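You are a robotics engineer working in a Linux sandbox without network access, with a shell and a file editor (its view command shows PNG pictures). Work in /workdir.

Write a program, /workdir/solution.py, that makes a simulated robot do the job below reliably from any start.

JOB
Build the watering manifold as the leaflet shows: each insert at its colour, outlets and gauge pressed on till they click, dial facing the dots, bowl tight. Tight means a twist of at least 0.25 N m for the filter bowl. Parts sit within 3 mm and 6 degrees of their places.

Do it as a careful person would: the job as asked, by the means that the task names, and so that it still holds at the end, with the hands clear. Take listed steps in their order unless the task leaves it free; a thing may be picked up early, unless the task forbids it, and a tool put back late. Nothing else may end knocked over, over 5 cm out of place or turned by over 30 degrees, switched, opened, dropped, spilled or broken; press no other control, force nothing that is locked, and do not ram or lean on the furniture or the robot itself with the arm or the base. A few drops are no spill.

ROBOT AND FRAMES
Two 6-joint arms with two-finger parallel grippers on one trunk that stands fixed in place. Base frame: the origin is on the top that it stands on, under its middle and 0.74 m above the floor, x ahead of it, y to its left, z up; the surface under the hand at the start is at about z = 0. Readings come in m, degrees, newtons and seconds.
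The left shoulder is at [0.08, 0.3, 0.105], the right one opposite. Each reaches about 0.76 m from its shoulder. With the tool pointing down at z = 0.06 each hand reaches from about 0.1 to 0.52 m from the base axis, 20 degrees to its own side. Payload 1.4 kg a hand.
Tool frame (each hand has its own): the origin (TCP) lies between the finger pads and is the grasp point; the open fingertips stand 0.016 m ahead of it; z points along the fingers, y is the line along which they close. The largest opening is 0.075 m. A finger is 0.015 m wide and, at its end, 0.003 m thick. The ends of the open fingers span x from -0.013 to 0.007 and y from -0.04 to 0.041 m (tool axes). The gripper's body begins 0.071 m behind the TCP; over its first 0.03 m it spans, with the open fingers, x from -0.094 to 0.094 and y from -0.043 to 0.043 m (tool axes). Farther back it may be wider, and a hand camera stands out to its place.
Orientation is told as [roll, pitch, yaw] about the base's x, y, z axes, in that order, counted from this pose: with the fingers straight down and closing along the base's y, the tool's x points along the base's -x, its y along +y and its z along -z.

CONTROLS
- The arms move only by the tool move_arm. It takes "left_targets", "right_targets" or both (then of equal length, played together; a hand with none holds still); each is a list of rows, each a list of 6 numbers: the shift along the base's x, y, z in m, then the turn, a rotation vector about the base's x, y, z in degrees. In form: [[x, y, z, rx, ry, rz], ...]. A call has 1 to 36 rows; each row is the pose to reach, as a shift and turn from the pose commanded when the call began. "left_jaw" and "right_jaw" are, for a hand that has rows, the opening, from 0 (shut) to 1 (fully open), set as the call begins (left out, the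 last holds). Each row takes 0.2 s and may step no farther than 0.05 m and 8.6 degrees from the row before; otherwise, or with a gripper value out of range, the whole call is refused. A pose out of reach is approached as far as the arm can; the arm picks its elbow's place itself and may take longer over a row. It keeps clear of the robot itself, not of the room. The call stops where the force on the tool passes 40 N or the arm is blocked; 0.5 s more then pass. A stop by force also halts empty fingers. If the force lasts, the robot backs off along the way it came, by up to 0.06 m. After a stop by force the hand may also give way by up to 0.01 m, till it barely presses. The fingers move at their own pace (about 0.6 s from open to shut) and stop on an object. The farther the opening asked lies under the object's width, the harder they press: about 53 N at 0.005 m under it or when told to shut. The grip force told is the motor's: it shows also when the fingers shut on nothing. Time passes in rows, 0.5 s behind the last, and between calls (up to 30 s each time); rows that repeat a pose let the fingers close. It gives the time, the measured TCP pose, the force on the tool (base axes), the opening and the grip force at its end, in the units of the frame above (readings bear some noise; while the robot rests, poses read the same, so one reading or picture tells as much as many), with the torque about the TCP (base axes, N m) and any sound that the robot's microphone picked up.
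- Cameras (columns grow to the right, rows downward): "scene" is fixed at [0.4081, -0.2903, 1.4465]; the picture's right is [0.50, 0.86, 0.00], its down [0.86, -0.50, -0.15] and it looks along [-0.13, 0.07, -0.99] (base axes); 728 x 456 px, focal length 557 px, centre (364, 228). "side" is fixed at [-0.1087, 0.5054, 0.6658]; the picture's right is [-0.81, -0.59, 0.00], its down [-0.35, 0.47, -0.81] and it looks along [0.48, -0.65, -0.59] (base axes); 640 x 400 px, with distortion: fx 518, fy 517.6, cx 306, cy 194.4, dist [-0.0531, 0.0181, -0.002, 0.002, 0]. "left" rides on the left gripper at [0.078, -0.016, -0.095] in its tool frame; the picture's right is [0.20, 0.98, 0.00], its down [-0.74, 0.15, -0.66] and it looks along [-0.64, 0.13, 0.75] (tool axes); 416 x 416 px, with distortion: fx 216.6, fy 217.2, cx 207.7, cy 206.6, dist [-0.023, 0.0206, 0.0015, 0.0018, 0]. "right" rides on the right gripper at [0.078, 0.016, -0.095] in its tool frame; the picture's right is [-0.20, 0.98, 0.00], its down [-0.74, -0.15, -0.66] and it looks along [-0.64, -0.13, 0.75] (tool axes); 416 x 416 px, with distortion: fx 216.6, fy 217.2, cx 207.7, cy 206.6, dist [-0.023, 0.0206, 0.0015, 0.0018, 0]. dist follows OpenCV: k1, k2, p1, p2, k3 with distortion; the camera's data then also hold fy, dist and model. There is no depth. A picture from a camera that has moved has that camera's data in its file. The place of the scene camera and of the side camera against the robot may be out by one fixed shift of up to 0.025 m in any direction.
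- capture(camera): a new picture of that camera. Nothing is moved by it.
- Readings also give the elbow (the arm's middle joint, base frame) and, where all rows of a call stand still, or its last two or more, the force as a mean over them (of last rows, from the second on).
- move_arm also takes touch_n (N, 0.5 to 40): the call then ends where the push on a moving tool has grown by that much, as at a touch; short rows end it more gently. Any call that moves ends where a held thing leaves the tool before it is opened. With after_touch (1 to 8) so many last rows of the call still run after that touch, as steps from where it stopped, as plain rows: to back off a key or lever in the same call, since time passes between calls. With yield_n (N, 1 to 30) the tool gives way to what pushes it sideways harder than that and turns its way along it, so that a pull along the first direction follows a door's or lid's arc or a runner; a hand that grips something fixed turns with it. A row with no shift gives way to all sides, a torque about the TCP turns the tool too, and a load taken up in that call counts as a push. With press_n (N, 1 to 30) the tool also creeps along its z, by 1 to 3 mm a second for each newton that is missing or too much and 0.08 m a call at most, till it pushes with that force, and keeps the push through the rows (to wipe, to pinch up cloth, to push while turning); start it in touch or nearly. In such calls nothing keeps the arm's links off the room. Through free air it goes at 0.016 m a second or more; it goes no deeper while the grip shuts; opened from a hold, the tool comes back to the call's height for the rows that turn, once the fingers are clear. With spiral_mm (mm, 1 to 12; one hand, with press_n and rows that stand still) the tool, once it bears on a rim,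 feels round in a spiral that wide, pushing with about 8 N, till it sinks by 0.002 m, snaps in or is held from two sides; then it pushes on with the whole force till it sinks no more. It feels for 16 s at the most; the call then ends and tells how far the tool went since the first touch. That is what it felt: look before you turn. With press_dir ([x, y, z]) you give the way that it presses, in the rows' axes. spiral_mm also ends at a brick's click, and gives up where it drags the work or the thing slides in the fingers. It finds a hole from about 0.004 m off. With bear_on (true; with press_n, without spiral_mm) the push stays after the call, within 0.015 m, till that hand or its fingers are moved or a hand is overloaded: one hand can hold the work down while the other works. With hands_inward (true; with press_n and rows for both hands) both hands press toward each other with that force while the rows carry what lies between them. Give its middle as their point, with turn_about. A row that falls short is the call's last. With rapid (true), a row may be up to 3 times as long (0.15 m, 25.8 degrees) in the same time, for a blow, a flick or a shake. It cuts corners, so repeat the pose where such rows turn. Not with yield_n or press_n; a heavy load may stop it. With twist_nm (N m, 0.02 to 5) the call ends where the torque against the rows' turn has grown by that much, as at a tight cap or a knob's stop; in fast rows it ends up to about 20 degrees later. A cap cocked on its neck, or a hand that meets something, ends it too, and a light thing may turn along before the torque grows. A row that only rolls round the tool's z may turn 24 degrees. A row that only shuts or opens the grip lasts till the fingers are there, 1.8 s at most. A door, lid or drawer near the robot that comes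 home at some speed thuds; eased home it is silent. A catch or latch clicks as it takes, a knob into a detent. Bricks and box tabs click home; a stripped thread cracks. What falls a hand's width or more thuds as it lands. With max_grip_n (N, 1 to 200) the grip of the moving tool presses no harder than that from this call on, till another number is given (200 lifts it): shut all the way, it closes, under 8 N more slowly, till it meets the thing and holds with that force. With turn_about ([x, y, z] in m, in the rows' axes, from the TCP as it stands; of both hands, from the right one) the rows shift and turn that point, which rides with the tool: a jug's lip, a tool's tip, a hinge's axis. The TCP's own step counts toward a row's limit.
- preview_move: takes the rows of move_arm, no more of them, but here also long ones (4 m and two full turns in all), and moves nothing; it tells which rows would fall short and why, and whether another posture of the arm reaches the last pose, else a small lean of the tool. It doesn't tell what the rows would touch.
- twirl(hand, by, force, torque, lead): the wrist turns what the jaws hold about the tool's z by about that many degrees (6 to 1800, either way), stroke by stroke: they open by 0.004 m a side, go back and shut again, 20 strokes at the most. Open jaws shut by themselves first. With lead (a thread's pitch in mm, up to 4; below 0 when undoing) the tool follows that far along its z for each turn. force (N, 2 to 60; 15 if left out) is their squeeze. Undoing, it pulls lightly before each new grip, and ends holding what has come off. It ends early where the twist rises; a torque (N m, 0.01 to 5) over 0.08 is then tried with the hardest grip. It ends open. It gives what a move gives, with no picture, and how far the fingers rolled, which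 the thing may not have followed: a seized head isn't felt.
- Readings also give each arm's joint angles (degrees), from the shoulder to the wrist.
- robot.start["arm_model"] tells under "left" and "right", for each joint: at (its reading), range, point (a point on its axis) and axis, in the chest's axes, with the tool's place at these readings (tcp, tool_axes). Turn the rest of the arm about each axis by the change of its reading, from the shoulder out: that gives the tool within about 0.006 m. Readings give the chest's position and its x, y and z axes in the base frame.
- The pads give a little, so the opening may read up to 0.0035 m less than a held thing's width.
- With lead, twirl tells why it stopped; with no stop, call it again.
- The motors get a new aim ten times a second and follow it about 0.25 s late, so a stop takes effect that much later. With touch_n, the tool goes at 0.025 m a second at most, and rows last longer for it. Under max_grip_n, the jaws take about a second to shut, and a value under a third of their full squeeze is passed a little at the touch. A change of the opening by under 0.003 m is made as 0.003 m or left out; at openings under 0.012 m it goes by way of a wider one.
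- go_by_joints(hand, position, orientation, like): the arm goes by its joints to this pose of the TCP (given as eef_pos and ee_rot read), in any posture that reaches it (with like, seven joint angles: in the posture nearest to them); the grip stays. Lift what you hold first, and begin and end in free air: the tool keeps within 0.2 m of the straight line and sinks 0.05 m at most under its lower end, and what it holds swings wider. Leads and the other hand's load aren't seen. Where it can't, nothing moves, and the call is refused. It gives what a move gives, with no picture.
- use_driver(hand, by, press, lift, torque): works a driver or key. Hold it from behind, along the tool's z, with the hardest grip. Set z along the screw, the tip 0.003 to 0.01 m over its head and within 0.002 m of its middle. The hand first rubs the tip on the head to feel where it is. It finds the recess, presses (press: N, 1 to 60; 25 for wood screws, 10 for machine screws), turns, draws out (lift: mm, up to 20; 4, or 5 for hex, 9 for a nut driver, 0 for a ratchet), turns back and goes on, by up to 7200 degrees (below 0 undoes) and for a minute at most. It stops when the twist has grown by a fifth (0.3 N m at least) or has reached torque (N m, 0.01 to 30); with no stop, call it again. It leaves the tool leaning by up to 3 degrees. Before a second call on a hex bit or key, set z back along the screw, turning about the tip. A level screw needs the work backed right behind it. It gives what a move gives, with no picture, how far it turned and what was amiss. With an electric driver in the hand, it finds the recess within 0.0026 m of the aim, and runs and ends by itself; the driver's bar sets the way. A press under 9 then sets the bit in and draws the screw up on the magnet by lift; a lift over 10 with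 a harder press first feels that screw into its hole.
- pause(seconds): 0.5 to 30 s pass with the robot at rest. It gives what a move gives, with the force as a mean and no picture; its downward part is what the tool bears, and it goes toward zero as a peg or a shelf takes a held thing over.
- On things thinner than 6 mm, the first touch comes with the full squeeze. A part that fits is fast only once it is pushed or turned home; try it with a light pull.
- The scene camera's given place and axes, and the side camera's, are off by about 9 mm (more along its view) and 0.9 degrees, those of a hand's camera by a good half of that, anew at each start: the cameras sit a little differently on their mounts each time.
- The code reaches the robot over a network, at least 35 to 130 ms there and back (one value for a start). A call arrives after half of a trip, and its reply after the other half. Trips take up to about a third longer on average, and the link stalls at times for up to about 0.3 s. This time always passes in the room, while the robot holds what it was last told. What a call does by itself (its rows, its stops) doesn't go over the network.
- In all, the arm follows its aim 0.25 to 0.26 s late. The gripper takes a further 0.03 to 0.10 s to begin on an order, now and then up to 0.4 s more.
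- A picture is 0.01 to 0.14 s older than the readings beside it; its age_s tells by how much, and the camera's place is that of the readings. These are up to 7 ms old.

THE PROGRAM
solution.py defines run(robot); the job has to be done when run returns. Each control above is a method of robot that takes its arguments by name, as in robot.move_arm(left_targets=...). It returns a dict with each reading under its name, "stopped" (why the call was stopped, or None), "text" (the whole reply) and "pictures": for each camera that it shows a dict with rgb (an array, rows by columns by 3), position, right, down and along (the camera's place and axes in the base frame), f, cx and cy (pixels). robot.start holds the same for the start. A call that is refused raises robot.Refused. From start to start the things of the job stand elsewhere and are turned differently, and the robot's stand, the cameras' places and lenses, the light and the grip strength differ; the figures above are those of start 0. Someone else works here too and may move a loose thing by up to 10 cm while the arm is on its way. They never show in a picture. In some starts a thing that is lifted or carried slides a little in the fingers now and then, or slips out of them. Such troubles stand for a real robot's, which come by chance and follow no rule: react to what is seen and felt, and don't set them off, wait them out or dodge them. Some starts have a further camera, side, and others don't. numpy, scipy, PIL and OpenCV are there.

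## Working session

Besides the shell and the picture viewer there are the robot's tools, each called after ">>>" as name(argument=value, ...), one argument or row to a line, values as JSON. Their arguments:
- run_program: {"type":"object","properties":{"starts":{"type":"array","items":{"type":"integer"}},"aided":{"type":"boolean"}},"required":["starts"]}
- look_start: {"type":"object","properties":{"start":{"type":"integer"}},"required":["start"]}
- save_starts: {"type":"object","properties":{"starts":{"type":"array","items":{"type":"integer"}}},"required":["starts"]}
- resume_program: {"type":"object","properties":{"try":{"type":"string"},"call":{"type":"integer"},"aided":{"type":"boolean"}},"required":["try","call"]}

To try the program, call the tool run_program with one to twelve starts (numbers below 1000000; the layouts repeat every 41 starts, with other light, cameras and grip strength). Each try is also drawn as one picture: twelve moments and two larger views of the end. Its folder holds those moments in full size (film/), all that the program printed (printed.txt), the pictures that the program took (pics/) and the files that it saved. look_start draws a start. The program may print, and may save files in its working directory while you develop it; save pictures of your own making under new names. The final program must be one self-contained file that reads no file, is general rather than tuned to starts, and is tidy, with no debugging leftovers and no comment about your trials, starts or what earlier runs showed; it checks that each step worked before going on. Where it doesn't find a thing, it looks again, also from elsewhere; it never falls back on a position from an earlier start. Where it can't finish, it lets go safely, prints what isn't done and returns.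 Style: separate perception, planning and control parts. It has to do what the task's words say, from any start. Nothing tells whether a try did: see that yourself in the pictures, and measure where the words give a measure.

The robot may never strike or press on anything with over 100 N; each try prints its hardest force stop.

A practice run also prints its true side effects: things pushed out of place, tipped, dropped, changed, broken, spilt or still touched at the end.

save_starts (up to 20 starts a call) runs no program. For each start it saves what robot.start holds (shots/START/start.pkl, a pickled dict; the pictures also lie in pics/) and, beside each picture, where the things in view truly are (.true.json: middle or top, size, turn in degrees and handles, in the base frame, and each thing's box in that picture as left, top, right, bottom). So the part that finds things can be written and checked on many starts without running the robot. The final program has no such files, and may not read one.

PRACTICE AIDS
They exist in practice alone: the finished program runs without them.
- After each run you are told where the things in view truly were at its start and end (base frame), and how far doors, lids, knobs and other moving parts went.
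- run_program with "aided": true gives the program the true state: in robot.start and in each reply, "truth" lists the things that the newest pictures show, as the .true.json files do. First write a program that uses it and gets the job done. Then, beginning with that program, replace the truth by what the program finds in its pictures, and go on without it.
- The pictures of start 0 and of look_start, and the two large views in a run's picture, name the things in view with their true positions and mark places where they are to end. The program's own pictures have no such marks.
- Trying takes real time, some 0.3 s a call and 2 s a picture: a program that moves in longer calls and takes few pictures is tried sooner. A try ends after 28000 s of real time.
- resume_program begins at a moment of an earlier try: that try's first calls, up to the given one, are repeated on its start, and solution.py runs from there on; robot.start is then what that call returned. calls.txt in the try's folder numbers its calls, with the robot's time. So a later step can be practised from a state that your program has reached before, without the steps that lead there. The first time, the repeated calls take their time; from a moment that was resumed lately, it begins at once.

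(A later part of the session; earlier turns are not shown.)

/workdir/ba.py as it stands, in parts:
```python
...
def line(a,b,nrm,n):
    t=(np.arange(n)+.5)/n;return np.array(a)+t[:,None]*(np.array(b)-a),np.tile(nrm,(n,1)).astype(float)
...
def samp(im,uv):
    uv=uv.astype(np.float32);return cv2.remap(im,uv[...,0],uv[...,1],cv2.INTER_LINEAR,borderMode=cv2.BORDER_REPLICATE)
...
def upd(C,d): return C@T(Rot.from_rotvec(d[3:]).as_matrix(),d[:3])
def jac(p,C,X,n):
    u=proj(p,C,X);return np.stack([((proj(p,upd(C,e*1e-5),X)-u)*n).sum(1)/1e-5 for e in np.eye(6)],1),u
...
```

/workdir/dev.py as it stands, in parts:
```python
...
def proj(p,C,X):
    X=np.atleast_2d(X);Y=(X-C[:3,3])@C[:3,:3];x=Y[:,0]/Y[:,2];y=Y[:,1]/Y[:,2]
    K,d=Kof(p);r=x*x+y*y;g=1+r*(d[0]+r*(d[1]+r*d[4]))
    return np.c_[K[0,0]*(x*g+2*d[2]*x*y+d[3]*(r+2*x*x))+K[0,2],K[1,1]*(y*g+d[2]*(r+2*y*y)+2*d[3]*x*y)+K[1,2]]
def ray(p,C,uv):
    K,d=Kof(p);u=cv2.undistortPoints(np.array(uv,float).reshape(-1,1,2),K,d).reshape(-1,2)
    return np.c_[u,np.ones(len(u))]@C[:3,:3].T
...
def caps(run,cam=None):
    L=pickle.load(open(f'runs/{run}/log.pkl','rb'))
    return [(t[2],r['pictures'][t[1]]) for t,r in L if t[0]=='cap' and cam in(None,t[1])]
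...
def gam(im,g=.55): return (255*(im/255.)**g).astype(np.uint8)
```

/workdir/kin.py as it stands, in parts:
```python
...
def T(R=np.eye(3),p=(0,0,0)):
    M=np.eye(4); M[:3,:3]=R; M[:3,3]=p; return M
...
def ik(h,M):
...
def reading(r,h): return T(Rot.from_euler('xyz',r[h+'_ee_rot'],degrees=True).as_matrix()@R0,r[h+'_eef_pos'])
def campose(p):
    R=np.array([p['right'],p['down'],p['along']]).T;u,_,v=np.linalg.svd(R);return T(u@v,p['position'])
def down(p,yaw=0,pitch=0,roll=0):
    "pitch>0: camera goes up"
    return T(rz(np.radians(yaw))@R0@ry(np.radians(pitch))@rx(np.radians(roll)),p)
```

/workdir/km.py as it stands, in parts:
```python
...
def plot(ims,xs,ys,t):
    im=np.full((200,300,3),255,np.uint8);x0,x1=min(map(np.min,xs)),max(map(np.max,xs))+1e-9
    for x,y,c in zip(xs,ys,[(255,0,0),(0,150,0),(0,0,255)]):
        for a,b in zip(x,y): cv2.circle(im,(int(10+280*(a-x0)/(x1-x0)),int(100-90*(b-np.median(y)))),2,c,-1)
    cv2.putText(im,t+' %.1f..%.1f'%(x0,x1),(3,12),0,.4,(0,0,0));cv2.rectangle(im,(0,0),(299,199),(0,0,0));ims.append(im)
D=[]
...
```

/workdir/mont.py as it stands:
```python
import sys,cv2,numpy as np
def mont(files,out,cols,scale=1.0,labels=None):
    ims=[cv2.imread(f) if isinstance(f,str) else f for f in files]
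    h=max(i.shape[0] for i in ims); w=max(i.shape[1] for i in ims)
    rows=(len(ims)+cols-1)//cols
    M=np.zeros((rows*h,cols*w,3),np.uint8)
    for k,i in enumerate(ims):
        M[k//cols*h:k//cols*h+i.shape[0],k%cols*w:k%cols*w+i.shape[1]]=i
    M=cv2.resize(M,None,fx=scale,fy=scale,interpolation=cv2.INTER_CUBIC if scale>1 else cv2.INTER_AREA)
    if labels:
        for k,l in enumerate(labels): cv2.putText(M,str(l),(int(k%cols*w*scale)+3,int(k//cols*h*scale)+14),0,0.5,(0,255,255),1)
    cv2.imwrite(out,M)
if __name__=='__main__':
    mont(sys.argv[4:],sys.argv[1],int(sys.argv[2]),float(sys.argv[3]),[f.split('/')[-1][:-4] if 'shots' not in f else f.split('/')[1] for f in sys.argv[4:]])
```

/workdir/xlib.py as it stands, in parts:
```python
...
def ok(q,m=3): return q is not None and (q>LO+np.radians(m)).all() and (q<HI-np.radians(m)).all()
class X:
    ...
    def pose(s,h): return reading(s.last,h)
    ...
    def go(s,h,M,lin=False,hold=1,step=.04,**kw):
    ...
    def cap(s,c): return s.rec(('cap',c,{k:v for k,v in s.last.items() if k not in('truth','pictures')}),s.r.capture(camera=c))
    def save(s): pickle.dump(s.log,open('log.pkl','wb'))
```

View /workdir/v/a.png

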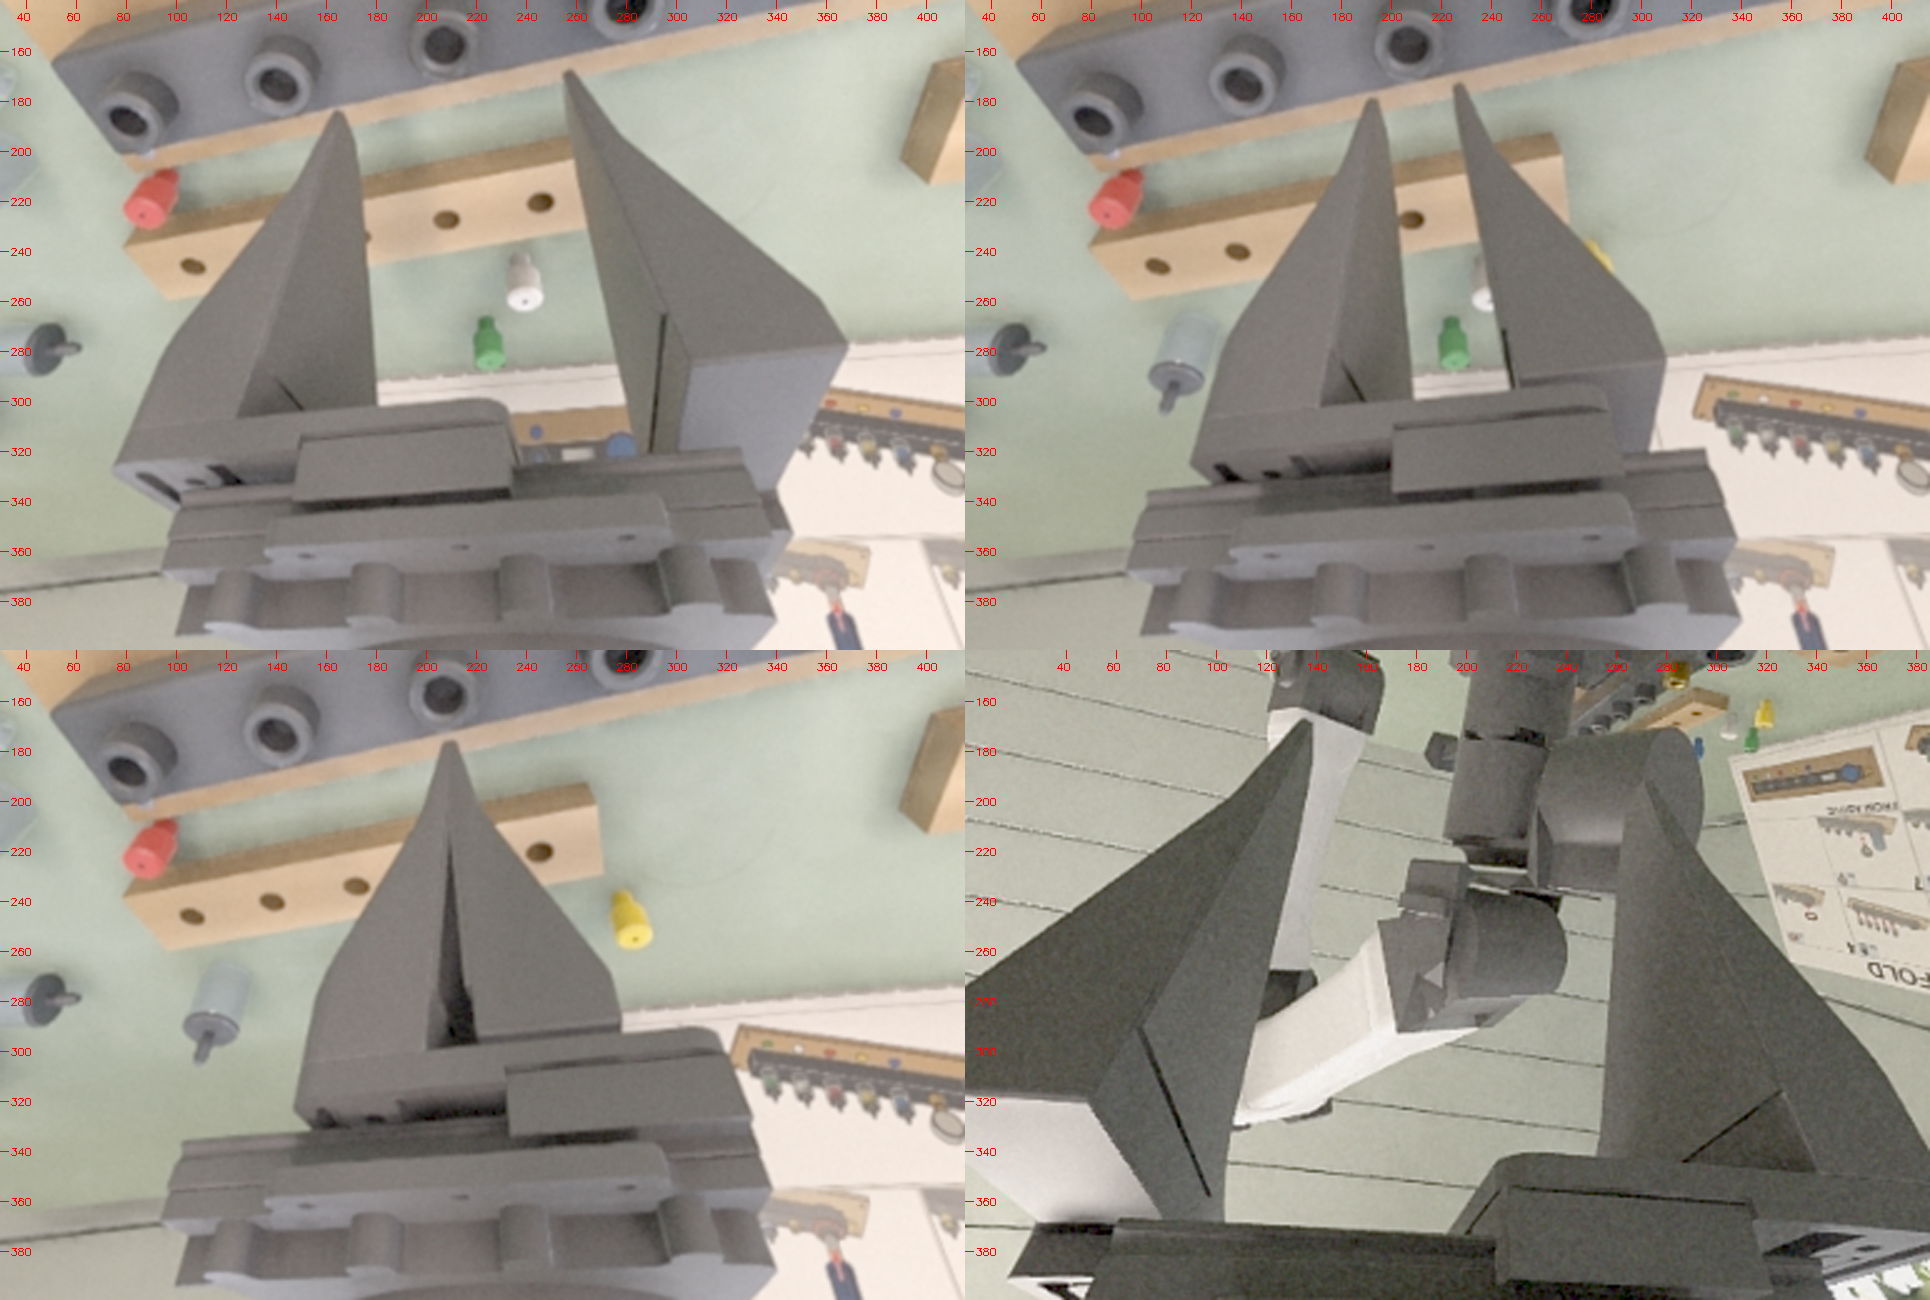

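```bash
cd /workdir; cat > fing.py <<'E'
from ba import *
import glob
# camera sets: (hand, [(opening,pic)...])
sets=[]
for run in('006_start42','006_start1','006_start83'):
    c=caps(run,'right');sets.append(('right',[(s['right_opening'],p) for s,p in c[73:78]+c[0:3]],run))
EN={'left':[],'right':[]}
for k in list(range(44)):
    s=pickle.load(open(f'shots/{k}/start.pkl','rb'))
    for h in EN:
        p=s['pictures'][h];sets.append((h,[(s[h+'_opening'],p)],k));EN[h].append(np.linalg.inv(reading(s,h))@campose(p))
EN={h:T(Rot.from_matrix([e[:3,:3] for e in E]).mean().as_matrix(),np.mean([e[:3,3] for e in E],0)) for h,E in EN.items()}
print(EN)
for h,ps,_ in sets:
    for w,p in ps: p['g']=np.log(p['rgb'].astype(np.float32).mean(2)+20)
p=sets[0][1][0][1]
f=lambda d:(proj(p,T(p=d)@EN['right'],[[.005,-.029,.016],[.005,.029,.016]])-[[164,184],[257,168]]).ravel()
d=least_squares(f,np.zeros(3)).x;print(d,f(d));C=T(p=d)@EN['right']
def onplane(uv,ax,v): r=ray(p,C,uv);return (C[:3,3]+r*((v-C[ax,3])/r[:,ax])[:,None])*1000
print(onplane([[262,172],[278,193],[316,226],[356,258],[368,277]],0,.005)-[0,28,0])
print(onplane([[160,190],[150,210],[125,243],[96,279],[75,326]],0,.005)+[0,28,0])
print(onplane([[169,190],[174,220],[178,260],[180,300]],1,-.028),onplane([[257,180],[266,220],[276,260],[284,300]],1,.028))
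print(onplane([[256,170],[275,218],[295,265],[306,285]],0,.005)-[0,28,0])
pickle.dump((sets,EN),open('fing.pkl','wb'))
E
python3 fing.py
```

```text
{'left': array([[ 0.2029, -0.7388, -0.6427,  0.0779],
       [ 0.9792,  0.1531,  0.1332, -0.0161],
       [ 0.    , -0.6564,  0.7545, -0.0952],
       [ 0.    ,  0.    ,  0.    ,  1.    ]]), 'right': array([[-0.203 , -0.7387, -0.6428,  0.0778],
       [ 0.9792, -0.1532, -0.1332,  0.0161],
       [-0.0001, -0.6564,  0.7544, -0.0942],
       [ 0.    ,  0.    ,  0.    ,  1.    ]])}
[-0.0012 -0.0022 -0.0018] [ 0.0321  0.1801 -0.0295 -0.1699]
[[  5.       2.9668  10.7498]
 [  5.       6.9587 -10.064 ]
 [  5.      16.2836 -34.5806]
 [  5.      23.5073 -51.2306]
 [  5.      23.5516 -58.4889]]
[[  5.      -2.688   10.3513]
 [  5.      -5.4177  -7.2847]
 [  5.     -13.5851 -29.1343]
 [  5.     -21.2951 -47.2845]
 [  5.     -21.6895 -65.7274]]
[[ -1.1599 -28.      17.7111]
 [-16.7658 -28.       5.4153]
 [-32.8332 -28.     -14.623 ]
 [-44.0635 -28.     -35.2076]] [[ -0.8866  28.      12.0272]
 [ -9.7798  28.     -13.0623]
 [-13.9061  28.     -35.6579]
 [-22.7405  28.     -50.6678]]
[[  5.       0.0709  13.8713]
 [  5.       1.6228 -26.8341]
 [  5.       3.0449 -51.2598]
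 [  5.       4.261  -59.1006]]
```

```bash
cd /workdir; cat > fing2.py <<'E'
from ba import *
sets,EN=pickle.load(open('fing.pkl','rb'))
ZA=np.array([14,10,0,-10,-20,-30,-40,-47.]);ZB=np.array([13,8,0,-10,-20,-30,-38.])
m=np.r_[5,[2.2,2.8,4.3,6.5,10,14,18.3,21.5],[-6,-11,-19,-29,-41,-55,-68],0,.04,16]
def fmodel(m,w):
    X=[];Tn=[];N=[];lab=[]
    for s in(-1,1):
        def add(P,n,name,k):
            P=np.array(P,float);P[:,1]=s*(P[:,1]+w*500)
            for a,b in zip(P,P[1:]):
                for t in (np.arange(k)+.5)/k: X.append(a+t*(b-a));Tn.append((b-a)/np.linalg.norm(b-a));N.append([n[0],s*n[1],n[2]]);lab.append(name*s)
        add(np.c_[m[0]+0*ZA,m[1:9],ZA],(0,1,0),1,4)
        add(np.c_[m[9:16],m[16]+m[17]*(16-ZB),ZB],(0,-1,0),2,4)
        add([[m[0],.6,m[18]],[m[0],1.6,m[18]]],(0,0,1),3,3)
    return np.array(X)/1000,np.array(Tn),np.array(N),np.array(lab)
def fmeas(p,C,mod,w,L):
    X,Tn,N,lab=mod;u=proj(p,C,X);t=proj(p,C,X+Tn*1e-4)-u;n=np.c_[t[:,1],-t[:,0]];n/=np.linalg.norm(n,axis=1)[:,None]
    n*=np.sign((n*(proj(p,C,X+N*1e-4)-u)).sum(1))[:,None]
    okk=(u>3).all(1)&(u<412).all(1)&((abs(lab)!=2)|(w>.03)&(w/2-np.sign(lab)*C[1,3]>.008))
    s=np.arange(-L-1,L+1.01,.5);P=samp(p['g'],u[:,None]+s[None,:,None]*n[:,None]);P=np.exp(P*.6)
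    Gd=P[:,4:]-P[:,:-4];s=s[2:-2];k=np.argmax(Gd[:,1:-1]*np.exp(-.5*(s[1:-1]/L)**2),1)+1;r=np.arange(len(u))
    a,b,cc=Gd[r,k-1],Gd[r,k],Gd[r,k+1];d=s[k]+.5*np.clip(.5*(a-cc)/np.minimum(a-2*b+cc,-1e-6),-1,1)
    return u,n,d,np.where(okk&(b>1),np.minimum(b/3,1),0)
def init(h,ps):
    w,p=max(ps,key=lambda a:a[0]);X,Tn,N,lab=fmodel(m,w);g=cv2.GaussianBlur(p['g'],(0,0),1);best=(-1e9,np.zeros(3));rng=np.random.default_rng(0)
    for sg in(.005,.003,.0015,.0007):
        c=best[1]
        for d in c+rng.normal(size=(400,3))*sg*[.7,.7,1.4]:
            C=EN[h]@T(p=d);u=proj(p,C,X);o=proj(p,C,X+N*1e-4)-u;o*=2/np.linalg.norm(o,axis=1)[:,None]
            e=np.clip(samp(g,(u+o)[None])-samp(g,(u-o)[None]),-.2,.4)[0]@np.where(abs(lab)==3,3,1)
            if e>best[0]:best=(e,d)
    return EN[h]@T(p=best[1])
def lg(M): return np.r_[M[:3,3],Rot.from_matrix(M[:3,:3]).as_rotvec()]
if __name__=='__main__':
    Cs=[init(h,ps) for h,ps,_ in sets];PR=np.diag(1/np.array([.005,.005,.008,.009,.009,.009])**2)*.3**2;m0=m.copy()
    for L in(5,5,4,4,3,3,3,2,2,2,2,2):
        A=np.eye(len(m))*.01;A[17,17]=10;A[18,18]=1e4;b=A@(m0-m);st=[];cache={};R=[]
        for (h,ps,_),C in zip(sets,Cs):
            Js=[];Gs=[];rs=[];ws=[]
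            for w,p in ps:
                key=round(w,4)
                if key not in cache: mod=fmodel(m,w);cache[key]=mod,[(fmodel(m+e*.01,w)[0]-mod[0]) for e in np.eye(len(m))]
                mod,dX=cache[key];u,n,d,wt=fmeas(p,C,mod,w,L);J,_=jac(p,C,mod[0],n)
                Js.append(J);Gs.append(np.stack([((proj(p,C,mod[0]+e)-u)*n).sum(1)/.01 for e in dX],1));rs.append(d);ws.append(wt/(1+(d/(L/4))**2))
            J,Gm,r,w=np.vstack(Js),np.vstack(Gs),np.concatenate(rs),np.concatenate(ws);R.append(np.median(abs(r[w>0])))
            H=np.linalg.inv(J.T@(J*w[:,None])+PR);JG=J.T@(Gm*w[:,None]);Jr=J.T@(w*r)-PR@lg(np.linalg.inv(EN[h])@C);st.append((H,JG,Jr))
            if R[-1]<L/5: A+=Gm.T@(Gm*w[:,None])-JG.T@H@JG;b+=Gm.T@(w*r)-JG.T@H@Jr
        d=np.linalg.solve(A,b);m=m+d;Cs=[upd(C,H@(Jr-JG@d)) for C,(H,JG,Jr) in zip(Cs,st)]
    print(np.round(m,2));print(np.round(np.percentile(R,[10,50,90,100]),2))
    D=np.array([lg(np.linalg.inv(EN[s[0]])@C) for s,C in zip(sets,Cs)])*np.r_[[1000]*3,[57.3]*3];print(D[:3])
    Dt=np.array([(C-EN[s[0]])[:3,3] for s,C in zip(sets,Cs)])*1000
    for h in EN: I=[i for i,s in enumerate(sets) if s[0]==h and R[i]<.35];print(h,len(I),D[I].mean(0),D[I].std(0),abs(D[I]).max(0),Dt[I].mean(0),sep='\n')
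    pickle.dump((m,Cs),open('fing2.pkl','wb'))
E
time python3 fing2.py
```

```text
[  5.     3.     3.7    5.49   7.21  11.22  15.44  19.62  22.5   -7.58 -13.5  -21.88 -30.59 -39.42 -48.21 -55.19  -0.54   0.06  16.  ]
[0.07 0.08 0.13 0.18]
[[-1.8251  2.5171 -3.2273 -0.1582 -0.0597  0.0367]
 [ 0.3166  1.804   2.3266 -0.2573  1.0057  0.374 ]
 [-2.1181  0.9915  3.369  -0.0265  0.131  -0.1313]]
left
44
[-0.5079  0.7159 -0.6516 -0.0317  0.0285 -0.0199]
[3.0572 2.9711 5.7672 0.3273 0.321  0.2522]
[ 6.9032  6.5484 12.3285  0.6519  0.7631  0.8168]
[-0.2131 -0.4745 -0.9615]
right
47
[-0.4928  0.5582 -0.0278 -0.0011  0.0888 -0.0114]
[3.5805 2.904  5.5928 0.2251 0.3407 0.3387]
[ 9.0297  6.8939 12.3888  0.5504  1.0057  0.7623]
[-0.2944 -0.5643 -0.3873]
real	0m19.584s
user	0m19.153s
sys	0m0.100s
```

```bash
cd /workdir
cat > play.py <<'E'
from dev import *
ims=[]
def plot(x,y,t,sc=60):
    im=np.full((200,300,3),255,np.uint8);x0,x1=np.min(x),np.max(x)+1e-9
    for a,b in zip(x,y): cv2.circle(im,(int(10+280*(a-x0)/(x1-x0)),int(100-sc*b)),2,(200,0,0),-1)
    for k in(-1,0,1):cv2.line(im,(0,100-k*sc),(300,100-k*sc),(180,180,180))
    cv2.putText(im,t+' %.1f..%.1f'%(x0,x1),(3,12),0,.4,(0,0,0));cv2.rectangle(im,(0,0),(299,199),(0,0,0));ims.append(im)
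for run in('006_start42','006_start83'):
    L=pickle.load(open(f'runs/{run}/log.pkl','rb'));C=reading(L[0][1],'right');q0=ik('right',C);D=[]
    for t,r in L[1:]:
        if t[0] in('go','rows') and t[1]=='right':
            a=t[2][-1];C=T(Rot.from_rotvec(a[3:],degrees=True).as_matrix()@C[:3,:3],C[:3,3]+a[:3]);qc=ik('right',C);q=ik('right',reading(r,'right'))
            D.append(np.degrees([q-q0,q-qc,q]));q0=q
    D=np.array(D)
    for j in range(6): plot(np.clip(D[:39,0,j],-15,15),D[:39,1,j],'e%d vs move'%(j+1))
    for j in range(6): plot(np.arange(len(D)-38),D[38:,1,j],'e%d small'%(j+1))
mont(ims,'v/a.png',6)
E
python3 play.py
```

```text
(no output)
```

View /workdir/v/a.png

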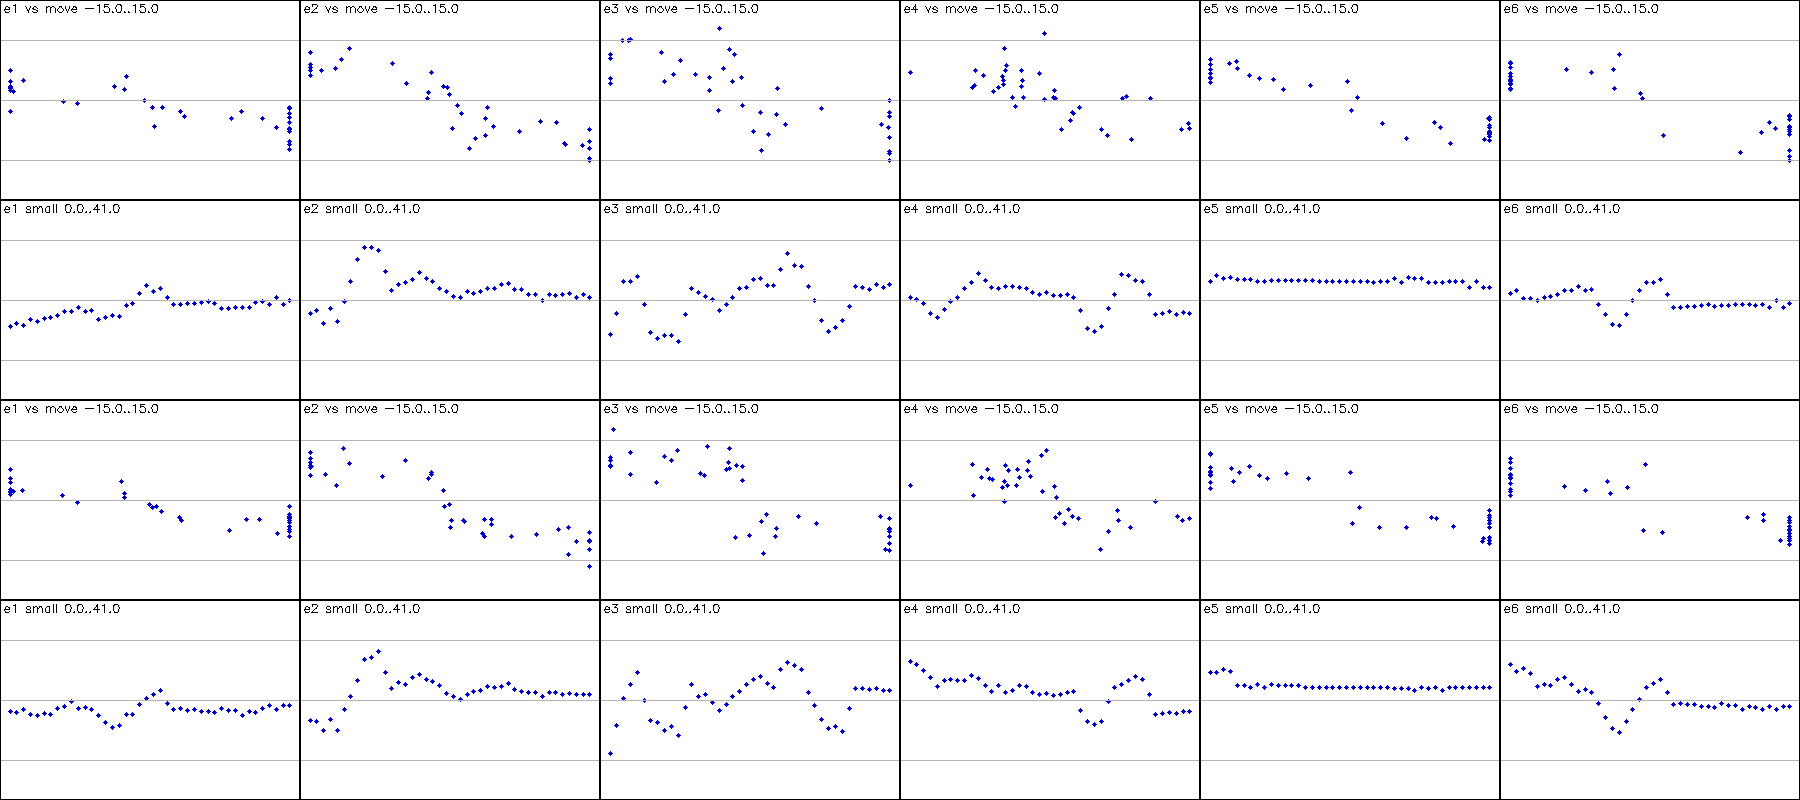

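```bash
cd /workdir; df -h . | tail -1
cat > solution.py <<'E'
import sys,os,time
sys.path.insert(0,'/workdir')
from xlib import *
def run(robot):
    x=X(robot);sys.stdout=open('out.txt','w')
    try: body(x)
    finally: x.save()
def look(x,h,p,yaw,pit,d=.035,up=.0):
    M=down([0,0,0],yaw,pit);M[:3,3]=np.array(p)+M[:3,:3]@[-.005,0,-d]+[0,0,up]
    A=x.pose(h);A[2,3]=max(A[2,3],.10)
    if ok(ik(h,A),0):x.go(h,A,lin=True)
    N=M.copy();N[2,3]=max(.1,M[2,3])
    if ok(ik(h,N),0):x.go(h,N)
    x.go(h,M,lin=True);x.go(h,M,lin=True);x.cap(h)
def body(x):
    look(x,'right',(.304,-.639,.015),-33,0,.05)
    look(x,'right',(.304,-.639,.015),-33,20,.05)
    look(x,'right',(.508,-.546,.027),-40,-35,.07)
    look(x,'right',(.496,-.32,.014),0,-30,.06,.01)
    look(x,'right',(.491,-.108,.01),5,-5,.05)
    look(x,'right',(.491,-.108,.01),5,-30,.06,.01)
    look(x,'right',(.474,.002,.025),60,-25,.09)
    look(x,'right',(.44,.058,.035),70,-35,.07)
    look(x,'right',(.241,-.057,.011),20,-35,.06,.01)
    look(x,'right',(.241,-.057,.011),80,15,.06)
    look(x,'right',(.33,-.155,.05),0,-38,.07,.0)
    look(x,'right',(.33,-.25,.05),0,-38,.07,.0)
E
```

```text
/dev/vda        252G  3.5G   78G   5% /
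```

>>> run_program(
  starts=[83],
)

```text
start 83: the program crashed; ended at 4 s after 4 calls; force stops 0; side effects: none; picture: runs/007_start83/film.png
truly, at the start (base frame, m): blue flow insert middle [0.513, -0.472, 0.014], turned 49.0 degrees; yellow flow insert middle [0.496, -0.32, 0.014], turned -135.0 degrees; red flow insert middle [0.397, -0.519, 0.014], turned -115.0 degrees; white flow insert middle [0.492, -0.372, 0.014], turned 48.0 degrees; green flow insert middle [0.539, -0.399, 0.014], turned 149.0 degrees; filter screen middle [0.44, 0.058, 0.035], turned 151.0 degrees; seal ring middle [0.241, -0.057, 0.011], turned -85.0 degrees; barbed outlet middle [0.318, -0.57, 0.015], turned -53.0 degrees; barbed outlet middle [0.304, -0.639, 0.015], turned 57.0 degrees; barbed outlet middle [0.368, -0.584, 0.027], turned -93.0 degrees; barbed outlet middle [0.483, -0.651, 0.015], turned -102.0 degrees; barbed outlet middle [0.508, -0.546, 0.027], turned -123.0 degrees; filter bowl middle [0.474, 0.002, 0.025], turned 81.0 degrees; pressure gauge middle [0.491, -0.108, 0.01], turned 5.0 degrees; tool case middle [0.47, 0.22, 0.058], turned 179.0 degrees; insert strip middle [0.44, -0.44, 0.009], turned -90.0 degrees
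truly, at the end (base frame, m): blue flow insert middle [0.513, -0.472, 0.014], turned 49.0 degrees; yellow flow insert middle [0.496, -0.32, 0.014], turned -135.0 degrees; red flow insert middle [0.397, -0.519, 0.014], turned -115.0 degrees; white flow insert middle [0.492, -0.372, 0.014], turned 48.0 degrees; green flow insert middle [0.539, -0.399, 0.014], turned 149.0 degrees; filter screen middle [0.44, 0.058, 0.035], turned 151.0 degrees; seal ring middle [0.241, -0.057, 0.011], turned -85.0 degrees; barbed outlet middle [0.318, -0.57, 0.015], turned -53.0 degrees; barbed outlet middle [0.304, -0.639, 0.015], turned 57.0 degrees; barbed outlet middle [0.368, -0.584, 0.027], turned -93.0 degrees; barbed outlet middle [0.483, -0.651, 0.015], turned -102.0 degrees; barbed outlet middle [0.508, -0.546, 0.027], turned -123.0 degrees; filter bowl middle [0.474, 0.002, 0.025], turned 81.0 degrees; pressure gauge middle [0.491, -0.108, 0.01], turned 5.0 degrees; insert strip middle [0.44, -0.44, 0.009], turned -90.0 degrees; coiled garden hose middle [0.46, -0.82, 0.032], turned -90.0 degrees
Traceback (most recent call last):
  File "solution.py", line 6, in run
    try: body(x)
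         ~~~~^^^
  File "solution.py", line 17, in body
    look(x,'right',(.304,-.639,.015),-33,20,.05)
    ~~~~^^^^^^^^^^^^^^^^^^^^^^^^^^^^^^^^^^^^^^^^
  File "solution.py", line 14, in look
    x.go(h,M,lin=True);x.go(h,M,lin=True);x.cap(h)
    ~~~~^^^^^^^^^^^^^^
  File "/workdir/xlib.py", line 22, in go
    assert ok(qb,0),(M,qb)
           ~~^^^^^^
AssertionError: (array([[-0.7881,  0.5446, -0.2868,  0.3223],
       [ 0.5118,  0.8387,  0.1863, -0.6509],
       [ 0.342 ,  0.    , -0.9397,  0.0603],
       [ 0.    ,  0.    ,  0.    ,  1.    ]]), None)
```

```bash
cd /workdir; python3 - <<'E'
s=open('solution.py').read()
s=s.replace("    M=down([0,0,0],yaw,pit);M[:3,3]=np.array(p)+M[:3,:3]@[-.005,0,-d]+[0,0,up]\n","""    for pit in range(pit,-50,-3):
        M=down([0,0,0],yaw,pit);M[:3,3]=np.array(p)+M[:3,:3]@[-.005,0,-d]+[0,0,up]
        if ok(ik(h,M),3):break
    else: return
""").replace("-33,20,.05","-33,-35,.05,.01")
open('solution.py','w').write(s)
E
```

```text
(no output)
```

>>> run_program(
  starts=[83],
)

```text
start 83: the program ran to its end; ended at 57 s after 54 calls; force stops 0; side effects: none; picture: runs/008_start83/film.png
truly, at the start (base frame, m): blue flow insert middle [0.513, -0.472, 0.014], turned 49.0 degrees; yellow flow insert middle [0.496, -0.32, 0.014], turned -135.0 degrees; red flow insert middle [0.397, -0.519, 0.014], turned -115.0 degrees; white flow insert middle [0.492, -0.372, 0.014], turned 48.0 degrees; green flow insert middle [0.539, -0.399, 0.014], turned 149.0 degrees; filter screen middle [0.44, 0.058, 0.035], turned 151.0 degrees; seal ring middle [0.241, -0.057, 0.011], turned -85.0 degrees; barbed outlet middle [0.318, -0.57, 0.015], turned -53.0 degrees; barbed outlet middle [0.304, -0.639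, 0.015], turned 57.0 degrees; barbed outlet middle [0.368, -0.584, 0.027], turned -93.0 degrees; barbed outlet middle [0.483, -0.651, 0.015], turned -102.0 degrees; barbed outlet middle [0.508, -0.546, 0.027], turned -123.0 degrees; filter bowl middle [0.474, 0.002, 0.025], turned 81.0 degrees; pressure gauge middle [0.491, -0.108, 0.01], turned 5.0 degrees; tool case middle [0.47, 0.22, 0.058], turned 179.0 degrees; insert strip middle [0.44, -0.44, 0.009], turned -90.0 degrees
truly, at the end (base frame, m): blue flow insert middle [0.513, -0.472, 0.014], turned 49.0 degrees; yellow flow insert middle [0.496, -0.32, 0.014], turned -135.0 degrees; red flow insert middle [0.397, -0.519, 0.014], turned -115.0 degrees; white flow insert middle [0.492, -0.372, 0.014], turned 48.0 degrees; green flow insert middle [0.539, -0.399, 0.014], turned 149.0 degrees; filter screen middle [0.44, 0.058, 0.035], turned 151.0 degrees; seal ring middle [0.241, -0.057, 0.011], turned -85.0 degrees; barbed outlet middle [0.318, -0.57, 0.015], turned -53.0 degrees; barbed outlet middle [0.304, -0.639, 0.015], turned 57.0 degrees; barbed outlet middle [0.368, -0.584, 0.027], turned -93.0 degrees; barbed outlet middle [0.483, -0.651, 0.015], turned -102.0 degrees; barbed outlet middle [0.508, -0.546, 0.027], turned -123.0 degrees; filter bowl middle [0.474, 0.002, 0.025], turned 81.0 degrees; pressure gauge middle [0.491, -0.108, 0.01], turned 5.0 degrees; ring rest middle [0.241, -0.057, 0.006], turned -85.0 degrees; tool case middle [0.47, 0.22, 0.058], turned 179.0 degrees
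```

```bash
cd /workdir; python3 - <<'E'
from dev import *
c=caps('008_start83','right')
mont([gam(p['rgb'][40:260,100:320,::-1],.75) for s,p in c],'v/a.png',4,2.25,list(range(20)))
E
```

```text
(no output)
```

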